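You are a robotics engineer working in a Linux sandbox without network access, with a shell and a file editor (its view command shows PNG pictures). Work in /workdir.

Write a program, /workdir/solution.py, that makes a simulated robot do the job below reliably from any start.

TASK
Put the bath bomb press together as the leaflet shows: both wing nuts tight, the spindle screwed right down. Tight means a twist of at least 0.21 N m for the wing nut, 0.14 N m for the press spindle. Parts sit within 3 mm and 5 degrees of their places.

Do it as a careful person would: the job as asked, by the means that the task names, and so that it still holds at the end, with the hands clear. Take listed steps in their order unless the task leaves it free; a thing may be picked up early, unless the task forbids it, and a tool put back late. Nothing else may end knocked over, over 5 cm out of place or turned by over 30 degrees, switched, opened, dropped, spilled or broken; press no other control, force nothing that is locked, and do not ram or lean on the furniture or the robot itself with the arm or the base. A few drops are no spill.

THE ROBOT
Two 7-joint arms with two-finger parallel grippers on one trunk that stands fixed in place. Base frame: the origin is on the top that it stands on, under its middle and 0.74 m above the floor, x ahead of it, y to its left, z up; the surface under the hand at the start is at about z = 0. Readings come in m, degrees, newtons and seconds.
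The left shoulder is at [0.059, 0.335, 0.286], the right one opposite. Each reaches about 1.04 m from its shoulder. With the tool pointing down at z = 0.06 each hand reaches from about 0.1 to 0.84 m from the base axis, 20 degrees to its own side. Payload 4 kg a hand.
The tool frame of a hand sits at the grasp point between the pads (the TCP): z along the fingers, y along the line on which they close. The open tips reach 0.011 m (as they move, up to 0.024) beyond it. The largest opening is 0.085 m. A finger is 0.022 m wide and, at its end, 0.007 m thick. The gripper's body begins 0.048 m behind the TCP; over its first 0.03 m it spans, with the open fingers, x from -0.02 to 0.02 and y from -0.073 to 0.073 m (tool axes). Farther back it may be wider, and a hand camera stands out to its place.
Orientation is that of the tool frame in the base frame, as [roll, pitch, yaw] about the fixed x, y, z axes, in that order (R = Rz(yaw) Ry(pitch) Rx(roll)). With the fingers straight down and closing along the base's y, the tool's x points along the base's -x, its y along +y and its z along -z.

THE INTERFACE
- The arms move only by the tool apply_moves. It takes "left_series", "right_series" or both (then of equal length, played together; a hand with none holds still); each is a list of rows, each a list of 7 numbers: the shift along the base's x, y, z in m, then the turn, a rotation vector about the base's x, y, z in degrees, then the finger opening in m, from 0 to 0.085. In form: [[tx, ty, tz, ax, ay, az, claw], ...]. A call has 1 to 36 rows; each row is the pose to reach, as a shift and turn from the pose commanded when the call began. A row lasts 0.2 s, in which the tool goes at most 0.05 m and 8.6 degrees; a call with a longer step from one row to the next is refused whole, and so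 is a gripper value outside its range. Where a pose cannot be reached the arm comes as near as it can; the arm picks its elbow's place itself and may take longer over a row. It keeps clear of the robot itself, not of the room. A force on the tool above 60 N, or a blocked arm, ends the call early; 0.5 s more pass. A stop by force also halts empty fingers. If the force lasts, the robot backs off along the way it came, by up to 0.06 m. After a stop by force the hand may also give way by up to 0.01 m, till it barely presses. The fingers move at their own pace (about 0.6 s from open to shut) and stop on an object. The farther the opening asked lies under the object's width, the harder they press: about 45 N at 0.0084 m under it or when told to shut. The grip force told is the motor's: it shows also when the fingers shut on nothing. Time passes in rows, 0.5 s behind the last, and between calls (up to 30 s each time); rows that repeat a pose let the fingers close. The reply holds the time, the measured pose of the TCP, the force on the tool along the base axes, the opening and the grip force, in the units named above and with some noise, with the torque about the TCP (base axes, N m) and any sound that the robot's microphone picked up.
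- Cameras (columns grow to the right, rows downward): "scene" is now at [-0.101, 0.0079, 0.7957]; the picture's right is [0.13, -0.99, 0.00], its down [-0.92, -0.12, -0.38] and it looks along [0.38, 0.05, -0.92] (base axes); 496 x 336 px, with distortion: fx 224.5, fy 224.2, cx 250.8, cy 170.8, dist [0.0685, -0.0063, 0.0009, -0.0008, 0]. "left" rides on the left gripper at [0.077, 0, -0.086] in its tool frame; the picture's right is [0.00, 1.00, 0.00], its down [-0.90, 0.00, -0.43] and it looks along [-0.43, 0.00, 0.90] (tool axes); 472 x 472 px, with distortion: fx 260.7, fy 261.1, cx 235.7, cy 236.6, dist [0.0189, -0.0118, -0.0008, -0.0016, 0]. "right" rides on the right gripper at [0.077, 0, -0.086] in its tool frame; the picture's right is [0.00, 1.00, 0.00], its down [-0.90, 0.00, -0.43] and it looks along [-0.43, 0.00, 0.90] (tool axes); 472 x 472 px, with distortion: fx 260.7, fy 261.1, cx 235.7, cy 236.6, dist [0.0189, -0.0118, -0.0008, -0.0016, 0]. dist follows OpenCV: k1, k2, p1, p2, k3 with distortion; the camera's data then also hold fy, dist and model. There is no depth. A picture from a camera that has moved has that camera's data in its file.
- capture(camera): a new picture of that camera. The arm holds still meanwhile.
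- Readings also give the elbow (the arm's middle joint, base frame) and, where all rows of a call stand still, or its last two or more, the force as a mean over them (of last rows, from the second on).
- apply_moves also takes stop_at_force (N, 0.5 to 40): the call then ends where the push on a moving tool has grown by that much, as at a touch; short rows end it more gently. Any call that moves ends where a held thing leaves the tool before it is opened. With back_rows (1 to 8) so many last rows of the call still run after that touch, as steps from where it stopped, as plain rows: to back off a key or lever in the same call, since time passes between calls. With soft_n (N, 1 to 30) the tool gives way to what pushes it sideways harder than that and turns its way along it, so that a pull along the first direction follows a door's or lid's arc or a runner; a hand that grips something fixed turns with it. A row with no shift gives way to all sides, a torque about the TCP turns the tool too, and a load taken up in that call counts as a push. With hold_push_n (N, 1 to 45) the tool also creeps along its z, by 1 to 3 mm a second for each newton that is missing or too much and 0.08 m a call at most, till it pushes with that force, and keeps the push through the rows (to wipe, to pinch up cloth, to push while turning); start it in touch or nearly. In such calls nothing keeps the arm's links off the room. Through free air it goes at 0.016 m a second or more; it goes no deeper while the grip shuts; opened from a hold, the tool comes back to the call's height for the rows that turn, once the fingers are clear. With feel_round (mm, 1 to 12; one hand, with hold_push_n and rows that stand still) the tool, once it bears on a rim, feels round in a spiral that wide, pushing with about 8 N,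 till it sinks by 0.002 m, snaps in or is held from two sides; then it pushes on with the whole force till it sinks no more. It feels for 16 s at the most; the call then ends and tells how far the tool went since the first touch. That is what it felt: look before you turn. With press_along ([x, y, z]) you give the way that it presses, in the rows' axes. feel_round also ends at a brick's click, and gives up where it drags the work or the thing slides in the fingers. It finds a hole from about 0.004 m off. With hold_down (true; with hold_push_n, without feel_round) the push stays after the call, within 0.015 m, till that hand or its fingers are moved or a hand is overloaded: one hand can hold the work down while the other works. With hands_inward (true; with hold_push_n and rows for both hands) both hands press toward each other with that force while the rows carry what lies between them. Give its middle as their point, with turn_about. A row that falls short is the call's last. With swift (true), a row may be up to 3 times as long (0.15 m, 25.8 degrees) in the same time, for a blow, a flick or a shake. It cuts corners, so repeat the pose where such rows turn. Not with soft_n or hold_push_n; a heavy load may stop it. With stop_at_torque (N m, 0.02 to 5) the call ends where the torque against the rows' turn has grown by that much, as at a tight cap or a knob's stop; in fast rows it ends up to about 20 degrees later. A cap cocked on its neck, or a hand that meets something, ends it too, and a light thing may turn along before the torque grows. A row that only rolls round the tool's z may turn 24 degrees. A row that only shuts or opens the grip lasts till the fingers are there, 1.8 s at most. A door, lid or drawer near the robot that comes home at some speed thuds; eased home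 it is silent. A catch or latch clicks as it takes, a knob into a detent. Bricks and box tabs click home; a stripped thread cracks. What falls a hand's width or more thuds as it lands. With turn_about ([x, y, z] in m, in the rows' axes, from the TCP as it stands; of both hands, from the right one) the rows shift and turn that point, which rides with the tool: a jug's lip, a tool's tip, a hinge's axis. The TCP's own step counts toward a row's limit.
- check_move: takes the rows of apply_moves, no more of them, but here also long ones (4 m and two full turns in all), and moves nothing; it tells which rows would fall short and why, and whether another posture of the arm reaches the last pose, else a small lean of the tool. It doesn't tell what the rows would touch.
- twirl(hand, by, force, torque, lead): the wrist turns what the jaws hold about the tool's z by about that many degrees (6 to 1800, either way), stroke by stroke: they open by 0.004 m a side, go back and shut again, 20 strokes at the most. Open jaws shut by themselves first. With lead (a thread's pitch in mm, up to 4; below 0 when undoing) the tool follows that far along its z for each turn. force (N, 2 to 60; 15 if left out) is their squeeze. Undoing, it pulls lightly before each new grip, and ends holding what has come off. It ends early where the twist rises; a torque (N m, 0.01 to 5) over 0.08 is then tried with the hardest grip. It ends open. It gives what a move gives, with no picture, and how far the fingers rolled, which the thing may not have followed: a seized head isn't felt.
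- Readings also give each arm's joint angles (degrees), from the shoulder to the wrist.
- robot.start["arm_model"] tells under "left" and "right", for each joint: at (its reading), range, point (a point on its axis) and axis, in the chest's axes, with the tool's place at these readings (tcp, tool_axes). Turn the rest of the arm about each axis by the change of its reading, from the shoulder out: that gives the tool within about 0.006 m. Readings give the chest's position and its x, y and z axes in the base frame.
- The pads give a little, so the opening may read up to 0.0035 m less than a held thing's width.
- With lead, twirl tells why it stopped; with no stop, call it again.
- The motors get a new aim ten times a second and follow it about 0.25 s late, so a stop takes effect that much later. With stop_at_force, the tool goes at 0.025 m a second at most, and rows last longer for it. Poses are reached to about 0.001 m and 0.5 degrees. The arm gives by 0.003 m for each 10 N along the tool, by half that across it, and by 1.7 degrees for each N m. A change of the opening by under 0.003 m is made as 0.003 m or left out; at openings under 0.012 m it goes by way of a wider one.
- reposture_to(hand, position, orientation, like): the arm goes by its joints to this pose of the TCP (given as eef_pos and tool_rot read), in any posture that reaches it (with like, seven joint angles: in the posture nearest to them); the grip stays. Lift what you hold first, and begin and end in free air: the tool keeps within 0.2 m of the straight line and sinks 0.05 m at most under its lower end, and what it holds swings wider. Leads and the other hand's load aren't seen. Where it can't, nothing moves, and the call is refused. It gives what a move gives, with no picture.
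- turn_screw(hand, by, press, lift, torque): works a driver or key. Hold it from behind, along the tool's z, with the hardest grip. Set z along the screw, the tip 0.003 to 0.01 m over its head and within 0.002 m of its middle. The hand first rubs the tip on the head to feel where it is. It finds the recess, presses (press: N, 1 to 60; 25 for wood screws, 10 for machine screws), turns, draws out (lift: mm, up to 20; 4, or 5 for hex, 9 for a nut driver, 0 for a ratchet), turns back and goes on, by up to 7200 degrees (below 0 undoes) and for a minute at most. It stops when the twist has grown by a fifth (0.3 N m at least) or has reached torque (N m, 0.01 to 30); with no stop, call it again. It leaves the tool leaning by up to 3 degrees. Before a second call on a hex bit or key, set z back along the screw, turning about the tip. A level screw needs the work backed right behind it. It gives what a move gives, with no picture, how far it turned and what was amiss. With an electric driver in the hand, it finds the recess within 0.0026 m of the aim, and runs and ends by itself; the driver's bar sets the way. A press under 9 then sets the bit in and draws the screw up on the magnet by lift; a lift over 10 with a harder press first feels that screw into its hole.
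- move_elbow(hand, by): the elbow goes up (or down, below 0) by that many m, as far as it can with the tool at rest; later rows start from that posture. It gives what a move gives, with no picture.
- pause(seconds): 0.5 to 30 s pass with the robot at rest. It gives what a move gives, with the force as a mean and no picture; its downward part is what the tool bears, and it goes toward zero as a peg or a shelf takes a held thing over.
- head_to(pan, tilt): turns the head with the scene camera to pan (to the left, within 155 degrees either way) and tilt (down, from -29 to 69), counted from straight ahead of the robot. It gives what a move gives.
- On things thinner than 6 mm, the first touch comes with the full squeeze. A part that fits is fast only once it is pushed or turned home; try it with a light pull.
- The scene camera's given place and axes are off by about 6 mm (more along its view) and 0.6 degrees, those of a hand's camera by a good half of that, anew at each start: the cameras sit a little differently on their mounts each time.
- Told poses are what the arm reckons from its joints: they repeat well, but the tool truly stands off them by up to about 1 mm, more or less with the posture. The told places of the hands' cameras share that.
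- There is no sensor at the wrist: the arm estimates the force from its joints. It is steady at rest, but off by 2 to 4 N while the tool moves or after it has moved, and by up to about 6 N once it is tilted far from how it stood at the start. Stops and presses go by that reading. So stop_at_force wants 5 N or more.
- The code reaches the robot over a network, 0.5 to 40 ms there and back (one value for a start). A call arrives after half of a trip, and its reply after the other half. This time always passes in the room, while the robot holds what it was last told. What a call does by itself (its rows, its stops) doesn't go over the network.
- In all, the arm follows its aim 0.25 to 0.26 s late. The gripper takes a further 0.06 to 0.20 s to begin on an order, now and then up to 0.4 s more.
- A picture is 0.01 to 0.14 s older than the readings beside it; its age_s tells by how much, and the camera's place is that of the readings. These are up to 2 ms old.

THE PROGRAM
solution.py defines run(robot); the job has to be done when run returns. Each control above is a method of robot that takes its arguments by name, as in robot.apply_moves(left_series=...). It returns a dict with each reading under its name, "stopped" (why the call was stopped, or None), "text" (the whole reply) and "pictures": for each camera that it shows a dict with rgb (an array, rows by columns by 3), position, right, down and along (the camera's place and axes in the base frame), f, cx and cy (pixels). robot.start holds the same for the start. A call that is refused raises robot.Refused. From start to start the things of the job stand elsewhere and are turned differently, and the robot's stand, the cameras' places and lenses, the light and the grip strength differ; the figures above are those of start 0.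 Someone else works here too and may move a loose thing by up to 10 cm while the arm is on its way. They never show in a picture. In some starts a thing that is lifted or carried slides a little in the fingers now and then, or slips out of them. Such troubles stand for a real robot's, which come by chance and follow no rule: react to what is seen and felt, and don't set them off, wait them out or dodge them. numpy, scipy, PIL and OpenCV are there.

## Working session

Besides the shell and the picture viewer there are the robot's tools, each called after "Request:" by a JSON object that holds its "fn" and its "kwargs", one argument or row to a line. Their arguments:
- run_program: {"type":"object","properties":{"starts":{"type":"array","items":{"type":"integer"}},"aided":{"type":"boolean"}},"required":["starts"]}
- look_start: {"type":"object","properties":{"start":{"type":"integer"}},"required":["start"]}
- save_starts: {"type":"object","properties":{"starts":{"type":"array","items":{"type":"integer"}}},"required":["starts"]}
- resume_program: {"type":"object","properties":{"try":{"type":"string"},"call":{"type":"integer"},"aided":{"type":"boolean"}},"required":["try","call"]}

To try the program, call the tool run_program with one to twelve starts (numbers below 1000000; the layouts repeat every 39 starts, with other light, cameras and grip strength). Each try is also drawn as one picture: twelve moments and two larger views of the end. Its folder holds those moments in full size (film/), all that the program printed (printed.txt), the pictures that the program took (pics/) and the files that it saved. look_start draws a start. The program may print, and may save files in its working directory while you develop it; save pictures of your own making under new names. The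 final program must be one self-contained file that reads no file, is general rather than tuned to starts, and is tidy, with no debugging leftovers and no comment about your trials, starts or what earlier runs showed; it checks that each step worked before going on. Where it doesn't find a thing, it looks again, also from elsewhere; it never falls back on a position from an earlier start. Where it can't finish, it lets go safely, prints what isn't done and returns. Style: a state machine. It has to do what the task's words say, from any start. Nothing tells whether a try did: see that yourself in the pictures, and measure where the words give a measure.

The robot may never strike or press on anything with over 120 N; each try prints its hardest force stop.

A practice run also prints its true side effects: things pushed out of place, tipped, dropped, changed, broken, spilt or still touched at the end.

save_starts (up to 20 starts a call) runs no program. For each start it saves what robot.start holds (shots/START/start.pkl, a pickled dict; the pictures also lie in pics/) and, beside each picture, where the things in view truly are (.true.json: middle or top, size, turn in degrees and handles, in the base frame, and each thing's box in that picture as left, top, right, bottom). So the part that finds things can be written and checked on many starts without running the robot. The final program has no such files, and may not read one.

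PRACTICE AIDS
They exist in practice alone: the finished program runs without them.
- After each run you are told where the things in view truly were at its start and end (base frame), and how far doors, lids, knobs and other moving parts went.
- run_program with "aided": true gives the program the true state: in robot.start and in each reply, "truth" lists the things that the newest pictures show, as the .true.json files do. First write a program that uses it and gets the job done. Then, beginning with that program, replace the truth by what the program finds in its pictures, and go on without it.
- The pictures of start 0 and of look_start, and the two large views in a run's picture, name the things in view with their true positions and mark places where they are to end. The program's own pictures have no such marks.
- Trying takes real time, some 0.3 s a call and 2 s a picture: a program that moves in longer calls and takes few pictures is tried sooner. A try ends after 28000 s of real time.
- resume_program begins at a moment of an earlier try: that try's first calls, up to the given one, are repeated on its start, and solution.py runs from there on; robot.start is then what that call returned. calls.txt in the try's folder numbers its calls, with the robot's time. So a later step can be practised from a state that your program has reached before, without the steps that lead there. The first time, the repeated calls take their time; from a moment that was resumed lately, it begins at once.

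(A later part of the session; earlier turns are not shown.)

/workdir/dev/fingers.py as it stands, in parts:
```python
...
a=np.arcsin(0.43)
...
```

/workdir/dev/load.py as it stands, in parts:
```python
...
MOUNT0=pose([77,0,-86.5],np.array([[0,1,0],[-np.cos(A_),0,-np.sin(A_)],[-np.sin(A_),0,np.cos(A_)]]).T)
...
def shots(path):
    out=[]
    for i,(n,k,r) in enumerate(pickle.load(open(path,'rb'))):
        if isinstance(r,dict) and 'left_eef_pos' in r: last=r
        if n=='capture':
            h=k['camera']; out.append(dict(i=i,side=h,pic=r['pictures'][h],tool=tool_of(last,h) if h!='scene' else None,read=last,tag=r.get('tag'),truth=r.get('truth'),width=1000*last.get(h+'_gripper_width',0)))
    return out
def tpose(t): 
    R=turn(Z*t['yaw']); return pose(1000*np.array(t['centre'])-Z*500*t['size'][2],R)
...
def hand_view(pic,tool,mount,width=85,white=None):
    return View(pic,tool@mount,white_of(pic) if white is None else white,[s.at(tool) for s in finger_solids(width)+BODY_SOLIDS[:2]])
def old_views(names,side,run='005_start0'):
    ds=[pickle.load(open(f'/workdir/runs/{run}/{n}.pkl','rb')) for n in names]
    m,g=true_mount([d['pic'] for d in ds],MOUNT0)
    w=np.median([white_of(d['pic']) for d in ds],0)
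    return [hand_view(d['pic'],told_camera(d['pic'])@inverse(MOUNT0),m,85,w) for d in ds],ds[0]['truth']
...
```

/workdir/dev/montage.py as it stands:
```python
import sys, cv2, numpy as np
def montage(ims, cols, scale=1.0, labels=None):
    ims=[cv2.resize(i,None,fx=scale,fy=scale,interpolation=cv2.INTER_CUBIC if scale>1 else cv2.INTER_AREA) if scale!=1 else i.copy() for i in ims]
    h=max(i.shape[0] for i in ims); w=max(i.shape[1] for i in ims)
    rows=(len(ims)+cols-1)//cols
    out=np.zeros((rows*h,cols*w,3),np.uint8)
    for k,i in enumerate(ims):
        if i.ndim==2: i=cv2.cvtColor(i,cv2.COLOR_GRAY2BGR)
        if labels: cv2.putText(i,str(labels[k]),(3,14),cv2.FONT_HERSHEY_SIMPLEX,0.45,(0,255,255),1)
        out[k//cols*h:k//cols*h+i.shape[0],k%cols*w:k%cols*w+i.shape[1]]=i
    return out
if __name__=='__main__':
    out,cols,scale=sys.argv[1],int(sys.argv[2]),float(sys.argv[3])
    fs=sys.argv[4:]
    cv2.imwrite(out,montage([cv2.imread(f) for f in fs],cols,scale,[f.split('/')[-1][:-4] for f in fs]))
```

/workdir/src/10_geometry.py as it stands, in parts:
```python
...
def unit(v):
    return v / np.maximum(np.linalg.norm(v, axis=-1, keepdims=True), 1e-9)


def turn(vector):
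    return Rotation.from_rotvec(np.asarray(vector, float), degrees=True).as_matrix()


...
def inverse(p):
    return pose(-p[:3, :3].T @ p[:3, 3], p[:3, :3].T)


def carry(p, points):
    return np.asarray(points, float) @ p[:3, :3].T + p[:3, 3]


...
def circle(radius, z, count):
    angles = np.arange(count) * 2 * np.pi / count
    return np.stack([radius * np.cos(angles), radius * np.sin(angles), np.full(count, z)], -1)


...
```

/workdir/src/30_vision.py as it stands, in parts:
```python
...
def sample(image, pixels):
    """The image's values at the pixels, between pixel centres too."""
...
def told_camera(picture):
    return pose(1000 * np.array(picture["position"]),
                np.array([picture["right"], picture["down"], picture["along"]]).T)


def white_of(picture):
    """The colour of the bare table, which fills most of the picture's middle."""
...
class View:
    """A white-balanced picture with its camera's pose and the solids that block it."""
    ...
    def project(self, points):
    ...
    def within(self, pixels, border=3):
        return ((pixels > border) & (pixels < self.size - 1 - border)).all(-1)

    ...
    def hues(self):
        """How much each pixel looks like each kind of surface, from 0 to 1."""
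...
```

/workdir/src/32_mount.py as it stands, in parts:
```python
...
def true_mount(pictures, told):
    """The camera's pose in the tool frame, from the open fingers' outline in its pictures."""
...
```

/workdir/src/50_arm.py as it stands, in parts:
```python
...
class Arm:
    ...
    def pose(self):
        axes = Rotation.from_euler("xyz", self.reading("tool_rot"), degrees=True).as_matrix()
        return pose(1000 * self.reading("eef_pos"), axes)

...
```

Request:
{"fn": "run_program", "kwargs": {
  "starts": [1,2,3,16],
  "aided": true
}}

```text
start 1: the program ran to its end; ended at 29 s after 24 calls; force stops 0; side effects: none; picture: runs/008_start1/film.png
truly, at the start (base frame, m): press base middle [0.186, 0.032, 0.085], turned 11.0 degrees; riser ring middle [0.169, 0.203, 0.015], turned -92.0 degrees; lower die middle [0.175, 0.363, 0.027], turned -92.0 degrees; mould sleeve middle [0.305, 0.214, 0.039], turned -38.0 degrees; upper die middle [0.186, 0.292, 0.032], turned 142.0 degrees; press platen middle [0.208, -0.275, 0.024], turned -65.0 degrees; cross bar middle [0.266, -0.247, 0.029], turned -65.0 degrees; return spring middle [0.265, 0.279, 0.059], turned -92.0 degrees; return spring middle [0.268, 0.354, 0.059], turned -92.0 degrees; press spindle middle [0.34, -0.257, 0.046], turned -146.0 degrees; wing nut middle [0.335, -0.084, 0.007], turned -164.0 degrees; wing nut middle [0.34, -0.174, 0.007], turned 153.0 degrees; leaflet middle [0.519, 0.018, 0.133], turned -87.0 degrees; bar and nut board middle [0.262, -0.249, 0.021], turned -65.0 degrees; die and spring board middle [0.22, 0.281, 0.018], turned -92.0 degrees
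truly, at the end (base frame, m): press base middle [0.186, 0.032, 0.085], turned 11.0 degrees; riser ring middle [0.169, 0.203, 0.015], turned -92.0 degrees; lower die middle [0.175, 0.363, 0.027], turned -92.0 degrees; mould sleeve middle [0.305, 0.214, 0.039], turned -38.0 degrees; upper die middle [0.186, 0.292, 0.032], turned 142.0 degrees; press platen middle [0.208, -0.275, 0.024], turned -65.0 degrees; cross bar middle [0.266, -0.247, 0.029], turned -65.0 degrees; return spring middle [0.265, 0.279, 0.059], turned -92.0 degrees; return spring middle [0.268, 0.354, 0.059], turned -92.0 degrees; press spindle middle [0.34, -0.257, 0.046], turned -146.0 degrees; wing nut middle [0.335, -0.084, 0.007], turned -164.0 degrees; wing nut middle [0.34, -0.174, 0.007], turned 153.0 degrees; bar and nut board middle [0.262, -0.249, 0.021], turned -65.0 degrees; die and spring board middle [0.22, 0.281, 0.018], turned -92.0 degrees
left [ -8.5  -0.9  19.2 103.1   0.1  77.9 -32.3] 7.5 11
right [ 24.6  -6.2  35.4 107.1   3.8  77.7 -50. ] 11.5 19
left [  8.1  -1.    2.3 103.2   0.3  77.6  -5.9] 13.9 24
left [ 25.4   6.2 -15.   96.    1.5  77.9   9.5] 16.1 28
left [ -9.2  -0.8  18.7 103.   -0.1  78.  -32.4] 19.8 34
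right [ 38.4   0.9  20.6 101.4  -0.3  78.  -17.9] 22.1 39
right [53.8 11.9  8.8 88.7 -1.9 79.6  5.1] 24.3 43
right [ 22.3  -6.   33.7 107.1   3.3  77.7 -49.4] 27.9 50
time_s: 28.7
left_eef_pos: [0.3299, 0.4705, 0.3306]
left_tool_rot: [179.9, 0.3, 60.2]
left_force: [0.3, 0.0, -0.7]
left_ft_torque: [-0.03, 0.02, -0.07]
left_gripper_width: 0.0851
left_grasp_force: 0.1
left_joint angles: [-9.2, -0.8, 18.6, 103.0, 0.0, 78.0, -32.4]
left_elbow: [0.0551, 0.335, 0.707]
r [ 22.4  -5.9  33.6 107.    3.4  77.8 -49.4] 28.7
wall 1798321596.1106048 1798321647.857836

start 2: the program ran to its end; ended at 29 s after 24 calls; force stops 0; side effects: none; picture: runs/008_start2/film.png
truly, at the start (base frame, m): press base middle [0.248, 0.138, 0.085], turned 2.0 degrees; riser ring middle [0.24, 0.306, 0.012], turned 105.0 degrees; lower die middle [0.405, 0.523, 0.024], turned 129.0 degrees; mould sleeve middle [0.444, 0.312, 0.035], turned 137.0 degrees; upper die middle [0.273, 0.406, 0.032], turned -78.0 degrees; press platen middle [0.208, -0.075, 0.024], turned -104.0 degrees; cross bar middle [0.271, -0.091, 0.029], turned -104.0 degrees; return spring middle [0.364, 0.426, 0.059], turned -78.0 degrees; press spindle middle [0.453, -0.141, 0.021], turned -2.0 degrees; wing nut middle [0.384, -0.038, 0.007], turned 107.0 degrees; wing nut middle [0.332, -0.086, 0.017], turned -104.0 degrees; bar and nut board middle [0.266, -0.09, 0.021], turned -104.0 degrees; leaflet middle [0.623, 0.117, 0.133], turned -90.0 degrees; die and spring board middle [0.32, 0.416, 0.018], turned -78.0 degrees
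truly, at the end (base frame, m): press base middle [0.248, 0.138, 0.085], turned 2.0 degrees; riser ring middle [0.24, 0.306, 0.012], turned 105.0 degrees; lower die middle [0.405, 0.523, 0.024], turned 129.0 degrees; mould sleeve middle [0.444, 0.312, 0.035], turned 137.0 degrees; upper die middle [0.273, 0.406, 0.032], turned -78.0 degrees; press platen middle [0.208, -0.075, 0.024], turned -104.0 degrees; cross bar middle [0.271, -0.091, 0.029], turned -104.0 degrees; return spring middle [0.364, 0.426, 0.059], turned -78.0 degrees; return spring middle [0.348, 0.499, 0.059], turned -78.0 degrees; press spindle middle [0.453, -0.141, 0.021], turned -2.0 degrees; wing nut middle [0.384, -0.038, 0.007], turned 107.0 degrees; wing nut middle [0.332, -0.086, 0.017], turned -104.0 degrees; die and spring board middle [0.32, 0.416, 0.018], turned -78.0 degrees; bar and nut board middle [0.266, -0.09, 0.021], turned -104.0 degrees
left [ 16.4  -2.1  43.1 103.9   1.4  77.5 -33.4] 4.0 6
right [ 10.8  -5.1  23.5 106.7   1.8  77.8 -47.8] 11.6 20
left [ 31.8  -1.8  25.3 103.9   1.   77.6  -6.5] 13.9 25
left [46.1  5.4  8.  96.7 -0.9 78.1 11.8] 16.1 29
left [ 10.9  -1.8  37.9 103.7   1.   77.7 -33.1] 19.9 36
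right [ 26.    1.    7.7 101.3   0.2  77.7 -18.3] 22.4 40
right [40.6 12.5 -8.1 88.3  1.9 79.5  1. ] 24.7 45
right [  7.7  -4.7  21.  106.4   1.5  78.  -47. ] 28.4 52
time_s: 29.2
left_eef_pos: [0.3304, 0.4701, 0.3303]
left_tool_rot: [179.9, 0.0, 59.8]
left_force: [0.4, -0.5, 0.2]
left_ft_torque: [0.16, 0.12, 0.26]
left_gripper_width: 0.0852
left_grasp_force: 0.0
left_joint angles: [10.9, -1.8, 37.8, 103.6, 1.1, 77.7, -33.1]
left_elbow: [0.052, 0.3379, 0.7069]
ri [  7.7  -4.6  20.9 106.4   1.5  78.  -47. ] 29.2
wall 1798321595.5834148 1798321649.3943295

start 3: the program ran to its end; ended at 32 s after 25 calls; force stops 0; side effects: none; picture: runs/008_start3/film.png
truly, at the start (base frame, m): press base middle [0.26, 0.131, 0.085], turned -165.0 degrees; riser ring middle [0.316, 0.334, 0.015], turned 18.0 degrees; lower die middle [0.244, 0.489, 0.027], turned 69.0 degrees; mould sleeve middle [0.418, 0.352, 0.035], turned 166.0 degrees; upper die middle [0.314, 0.421, 0.032], turned -2.0 degrees; press platen middle [0.266, -0.113, 0.024], turned -94.0 degrees; cross bar middle [0.331, -0.117, 0.029], turned -94.0 degrees; return spring middle [0.362, 0.405, 0.059], turned -103.0 degrees; return spring middle [0.379, 0.478, 0.059], turned -103.0 degrees; press spindle middle [0.348, -0.256, 0.015], turned 89.0 degrees; wing nut middle [0.39, 0.011, 0.007], turned -86.0 degrees; wing nut middle [0.388, -0.07, 0.015], turned -19.0 degrees; leaflet middle [0.635, 0.205, 0.133], turned -90.0 degrees; die and spring board middle [0.318, 0.415, 0.018], turned -103.0 degrees; bar and nut board middle [0.326, -0.117, 0.021], turned -94.0 degrees
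truly, at the end (base frame, m): press base middle [0.26, 0.131, 0.085], turned -165.0 degrees; riser ring middle [0.316, 0.334, 0.015], turned 18.0 degrees; lower die middle [0.244, 0.489, 0.027], turned 69.0 degrees; mould sleeve middle [0.418, 0.352, 0.035], turned 166.0 degrees; upper die middle [0.314, 0.421, 0.032], turned -2.0 degrees; press platen middle [0.266, -0.113, 0.024], turned -94.0 degrees; cross bar middle [0.331, -0.117, 0.029], turned -94.0 degrees; return spring middle [0.362, 0.405, 0.059], turned -103.0 degrees; return spring middle [0.379, 0.478, 0.059], turned -103.0 degrees; press spindle middle [0.348, -0.256, 0.015], turned 89.0 degrees; wing nut middle [0.39, 0.011, 0.007], turned -86.0 degrees; wing nut middle [0.388, -0.07, 0.015], turned -19.0 degrees; die and spring board middle [0.318, 0.415, 0.018], turned -103.0 degrees; bar and nut board middle [0.326, -0.117, 0.021], turned -94.0 degrees
left [-47.1  -0.1 -19.1 102.5  -0.2  77.4 -32.2] 7.5 11
right [-18.2  -3.9  -3.1 106.1  -0.1  77.6 -44.9] 15.0 25
left [-28.8   0.2 -34.2 102.2   0.4  77.7  -5.3] 17.4 29
left [ -8.7  11.5 -57.1  94.9   9.8  79.    0. ] 19.6 33
left [-44.7   0.1 -16.9 102.3   0.1  77.7 -32.1] 23.1 41
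right [ -0.4   1.9 -19.2 100.5   0.6  77.8 -19. ] 25.5 44
right [ 19.1  15.4 -36.7  87.6   9.3  80.3  -6.5] 27.6 50
right [-16.2  -4.   -1.4 105.9   0.   77.8 -45.1] 31.2 56
time_s: 32.0
left_eef_pos: [0.3298, 0.4698, 0.3298]
left_tool_rot: [-179.7, 0.0, 59.7]
left_force: [-1.4, 0.9, 0.0]
left_ft_torque: [0.05, -0.42, -0.03]
left_gripper_width: 0.0853
left_grasp_force: 0.0
left_joint angles: [-44.5, 0.1, -17.0, 102.2, 0.3, 77.8, -32.2]
left_elbow: [0.0549, 0.3329, 0.706 [-16.1  -4.   -1.4 105.9   0.   77.8 -45.1] 32.0
wall 1798321596.0613527 1798321654.1704805

start 16: the program ran to its end; ended at 29 s after 24 calls; force stops 0; side effects: none; picture: runs/008_start16/film.png
truly, at the start (base frame, m): press base middle [0.271, -0.017, 0.085], turned -39.0 degrees; riser ring middle [0.209, 0.16, 0.015], turned -88.0 degrees; lower die middle [0.207, 0.35, 0.027], turned 173.0 degrees; mould sleeve middle [0.341, 0.174, 0.039], turned 40.0 degrees; upper die middle [0.206, 0.24, 0.032], turned -88.0 degrees; press platen middle [0.192, -0.313, 0.024], turned -87.0 degrees; cross bar middle [0.257, -0.31, 0.029], turned -87.0 degrees; return spring middle [0.299, 0.243, 0.059], turned -88.0 degrees; return spring middle [0.296, 0.318, 0.059], turned -88.0 degrees; press spindle middle [0.345, -0.35, 0.021], turned 69.0 degrees; wing nut middle [0.31, -0.221, 0.017], turned -87.0 degrees; wing nut middle [0.314, -0.286, 0.017], turned -87.0 degrees; leaflet middle [0.532, -0.063, 0.133], turned -91.0 degrees; bar and nut board middle [0.252, -0.31, 0.021], turned -87.0 degrees
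truly, at the end (base frame, m): press base middle [0.271, -0.017, 0.085], turned -39.0 degrees; riser ring middle [0.209, 0.16, 0.015], turned -88.0 degrees; lower die middle [0.207, 0.35, 0.027], turned 173.0 degrees; mould sleeve middle [0.341, 0.174, 0.039], turned 40.0 degrees; upper die middle [0.206, 0.24, 0.032], turned -88.0 degrees; press platen middle [0.192, -0.313, 0.024], turned -87.0 degrees; cross bar middle [0.257, -0.31, 0.029], turned -87.0 degrees; return spring middle [0.299, 0.243, 0.059], turned -88.0 degrees; return spring middle [0.296, 0.318, 0.059], turned -88.0 degrees; press spindle middle [0.345, -0.35, 0.021], turned 69.0 degrees; wing nut middle [0.31, -0.221, 0.017], turned -87.0 degrees; wing nut middle [0.314, -0.286, 0.017], turned -87.0 degrees; bar and nut board middle [0.252, -0.31, 0.021], turned -87.0 degrees; die and spring board middle [0.254, 0.241, 0.018], turned -88.0 degrees
left [  0.3  -1.5  27.6 103.7   0.5  77.5 -32.8] 7.5 11
right [ 28.3  -6.7  38.6 107.2   4.2  77.9 -50.3] 11.5 19
left [ 16.4  -1.1  10.6 103.3   0.3  77.8  -5.8] 13.9 24
left [32.9  5.8 -6.9 96.2  0.9 78.3  9.7] 16.0 28
left [ -2.   -1.4  25.2 103.7   0.6  77.2 -33. ] 19.8 34
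right [ 41.9   0.7  23.9 101.7  -0.1  77.7 -18.1] 22.1 38
right [57.2 11.8 13.1 89.1 -2.7 79.3  6.3] 24.3 43
right [ 31.1  -6.9  41.1 107.1   4.6  78.  -51.6] 28.0 50
time_s: 28.8
left_eef_pos: [0.3307, 0.4704, 0.3297]
left_tool_rot: [179.8, -0.4, 60.0]
left_force: [1.3, -2.2, -1.6]
left_ft_torque: [0.31, 0.5, 0.02]
left_gripper_width: 0.0852
left_grasp_force: 0.0
left_joint angles: [-2.0, -1.4, 25.2, 103.7, 0.6, 77.2, -33.0]
left_elbow: [0.0519, 0.3359, 0.7071]
 [ 31.1  -6.8  41.  107.1   4.6  78.  -51.5] 28.8
wall 1798321595.5884612 1798321647.2002652
```

```bash
cd /workdir
cat > /tmp/t6.py <<'EOF'
exec(open('/workdir/dev/load.py').read())
ims=[]
for k in (1,2):
    ims+=[s['pic']['rgb'][::-1,::-1,::-1].copy() for s in sorted(shots(f'/workdir/runs/008_start{k}/log.pkl'),key=lambda s:-s['tool'][1,3])]
cv2.imwrite('/tmp/a.png',montage(ims[:6],3,1.2))
EOF
python3 /tmp/t6.py
```

```text
(no output)
```

View /tmp/a.png

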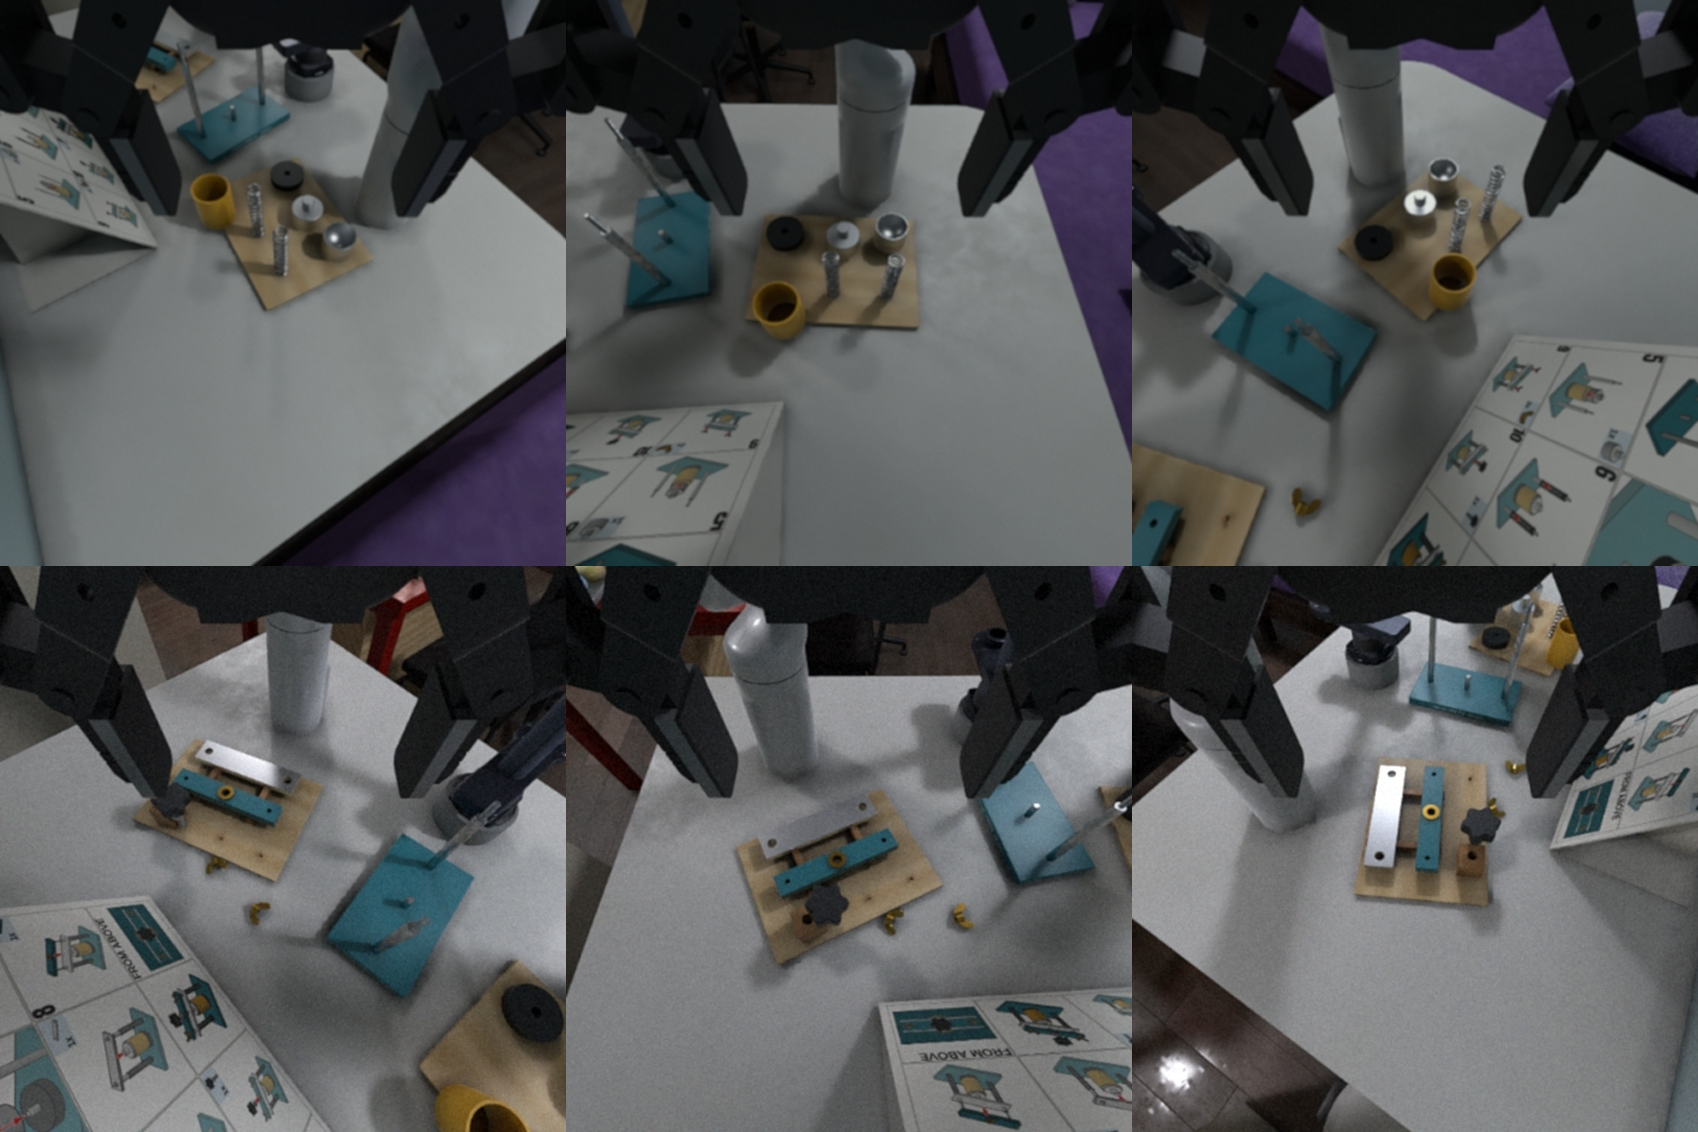

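```bash
cd /workdir
cat > /tmp/t7.py <<'EOF'
exec(open('/workdir/dev/load.py').read())
import json
def sv(k,run='008'):
    S=shots(f'/workdir/runs/{run}_start{k}/log.pkl'); V=[]
    for h in('left','right'):
        ss=[s for s in S if s['side']==h and s['tag']=='survey']
        m,g=true_mount([s['pic'] for s in ss],MOUNT0); w=np.median([white_of(s['pic']) for s in ss],0)
        V+=[hand_view(s['pic'],s['tool'],m,85,w) for s in ss]
    T={}
    for s in S:
        for t in s['truth'] or []:
            if not any(np.allclose(t['centre'],u['centre'],atol=.003) for u in T.get(t['name'],[])): T.setdefault(t['name'],[]).append(t)
    return V,T
def ortho(V,c,ax,ay,hx,hy,S,grid=10):
    u,w=np.meshgrid(np.arange(-hx,hx,1/S),np.arange(hy,-hy,-1/S)); P=c+u[...,None]*ax+w[...,None]*ay
    acc=0;n=1e-6
    for v in V:
        px=v.project(P); ok=v.within(px)&(px[...,1]<285); acc=acc+sample(v.rgb,px)*ok[...,None]; n=n+ok[...,None]
    im=np.clip((acc/n)[:,:,::-1]*190,0,255).astype(np.uint8).copy()
    for a in np.arange(-hx//grid*grid,hx+1,grid):
        for b in np.arange(-hy//grid*grid,hy+1,grid):
            cv2.circle(im,(int((a+hx)*S),int((hy-b)*S)),2 if a%50==0 and b%50==0 else 1,(0,0,255) if a%50==0 and b%50==0 else (255,0,0),-1)
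    return im
def d(a): return np.array([np.cos(np.radians(a)),np.sin(np.radians(a)),0])
if __name__=='__main__':
    V,T=sv(1); RV,_=old_views([f'b{k}' for k in range(7)],'right')
    c=np.array([325,-188,0.]); y=-97
    ims=[ortho([RV[0]],c+Z*z,d(y),d(y+90),130,100,3.2) for z in (20,42)]
    t=T['press spindle'][0]; ims.append(ortho(V[3:5],np.array([340,-257,84.]),d(t['yaw']),d(t['yaw']+90),40,30,10.4,5))
    t=T['leaflet'][0]; L=pose(1000*np.array(t['centre'])*[1,1,0],turn(Z*t['yaw'])); sl=unit(np.array([0,193,265.]))
    ims.append(ortho(V,carry(L,[0,0,132.5]),L[:3,0],L[:3,:3]@sl,230,177,1.8))
    cv2.imwrite('/tmp/a.png',montage(ims,2))
    for k in range(39):
        th=json.load(open(f'/workdir/shots/{k}/pics/000_scene.true.json'))['things']
        B=[t for t in th if t['name']=='die and spring board']; R=[t for t in th if t['name']=='bar and nut board']; b=[t for t in th if t['name']=='press base'][0]
        posts=carry(tpose(b),[[70,0,0],[-70,0,0]])
        if k<4 and B: print([carry(inverse(tpose(B[0])),1000*np.array(t['centre']))[:2] for t in th if t['name']=='return spring'],[(t['name'],carry(inverse(tpose(R[0])),1000*np.array(t['centre']))[:2]) for t in th if t['name'] in('press platen','cross bar')])
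        if k==16: print([carry(inverse(tpose(R[0])),1000*np.array(t['centre'])) for t in th if t['name']=='wing nut'])
        if np.linalg.norm(posts,axis=1).min()<150: print(k,posts[:,:2].round())
EOF
python3 /tmp/t7.py
```

```text
[array([-0.21, 45.01]), array([-75.24,  44.32])] [('press platen', array([  0.24, -59.41])), ('cross bar', array([-0.61,  4.96]))]
[array([ 0.43, 45.04]), array([-74.63,  45.42])] [('press platen', array([  0.74, -59.93])), ('cross bar', array([-0.12,  4.47]))]
1 [[255.  45.]
 [117.  19.]]
[array([-0.63, 45.12])] [('press platen', array([ -0.52, -59.91])), ('cross bar', array([-0.24,  5.09]))]
[array([-0.15, 45.12]), array([-75.11,  45.26])] [('press platen', array([  0.2 , -60.13])), ('cross bar', array([-0.35,  4.99]))]
8 [[135.  61.]
 [261.  -1.]]
[array([-85.84,  62.58,  17.  ]), array([-20.72,  63.17,  17.  ])]
20 [[271. -22.]
 [145.  38.]]
36 [[140. -43.]
 [266.  19.]]
```

View /tmp/a.png

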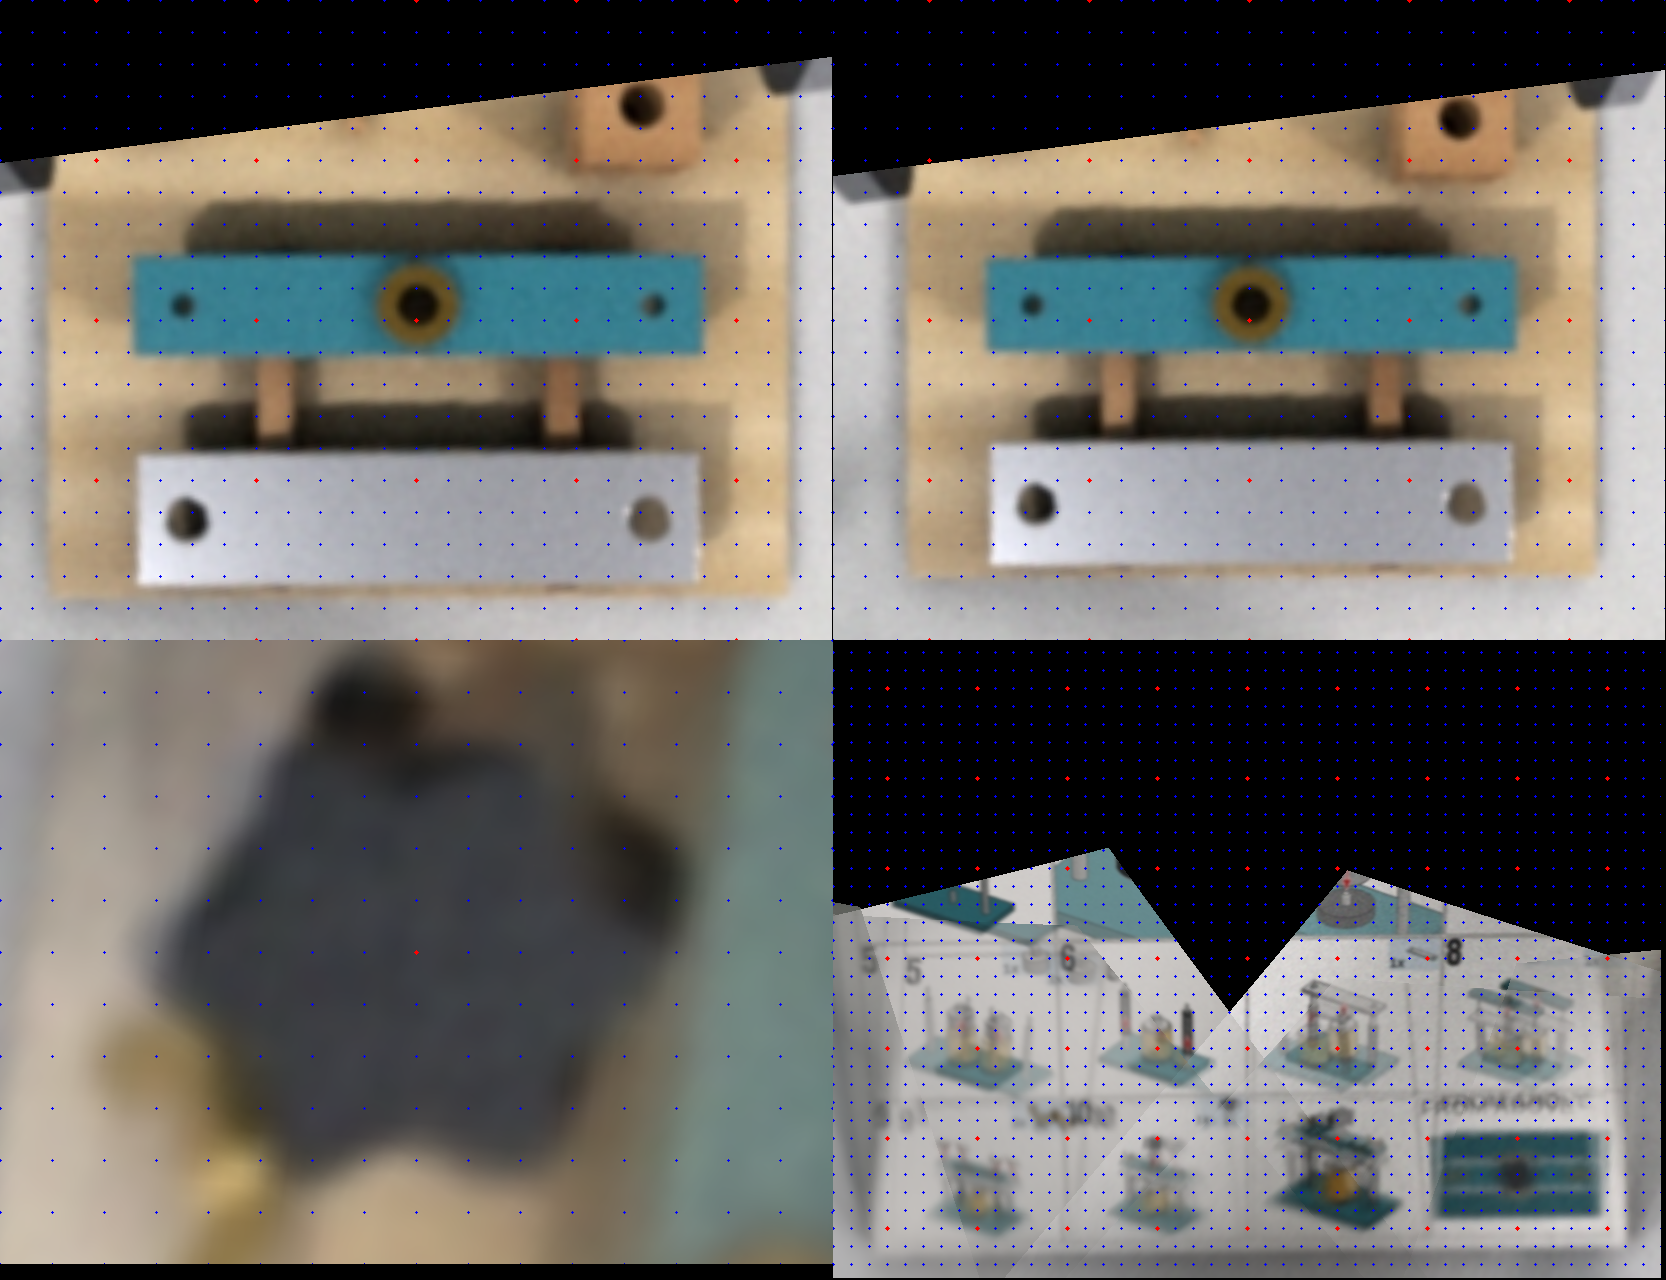

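```bash
cd /workdir; cat > /tmp/t8.py <<'EOF'
exec(open('/tmp/t7.py').read().split("if __name__")[0])
V,T=sv(1)
t=T['leaflet'][0]; L=pose(1000*np.array(t['centre'])*[1,1,0],turn(Z*t['yaw']))
best=[]
u,w=np.meshgrid(np.arange(-190,190,3.),np.arange(15,170,3.))
for y0 in np.arange(-104,-84,2.):
  for ang in np.arange(54,72,1.):
    sl=np.array([0,np.cos(np.radians(ang)),np.sin(np.radians(ang))]); P=carry(L,np.array([0,y0,0])+u[...,None]*X+w[...,None]*sl)
    A=[]
    for v in V:
        px=v.project(P); ok=v.within(px)&(px[...,1]<285); A.append(np.where(ok,sample(v.hues['teal'],px),np.nan))
    A=np.array(A); n=(~np.isnan(A)).sum(0); A=A[:,n>1]; best.append((np.nanvar(A,0).mean(),y0,ang))
best.sort(); print(best[:4]); _,y0,ang=best[0]; sl=np.array([0,np.cos(np.radians(ang)),np.sin(np.radians(ang))])
ims=[ortho(V,carry(L,np.array([0,y0,0])+150*sl),L[:3,0],L[:3,:3]@sl,230,170,1.9)]
s=pickle.load(open('/workdir/shots/0/start.pkl','rb')); p=s['pictures']['scene']; v=View(p,told_camera(p),white_of(p))
L=pose((588,98,0),turn(Z*-99))
LV,_=old_views([f'leaf{k:02d}' for k in range(12)],'left')
ims.append(ortho(LV,carry(L,np.array([0,y0,0])+150*sl),L[:3,0],L[:3,:3]@sl,230,170,1.9))
cv2.imwrite('/tmp/a.png',montage(ims,2))
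EOF
python3 /tmp/t8.py 2>&1 | tail -3
```

```text
[(np.float32(0.0017031045), np.float64(-98.0), np.float64(60.0)), (np.float32(0.0018011298), np.float64(-96.0), np.float64(61.0)), (np.float32(0.0019947344), np.float64(-98.0), np.float64(59.0)), (np.float32(0.0020108093), np.float64(-100.0), np.float64(59.0))]
```

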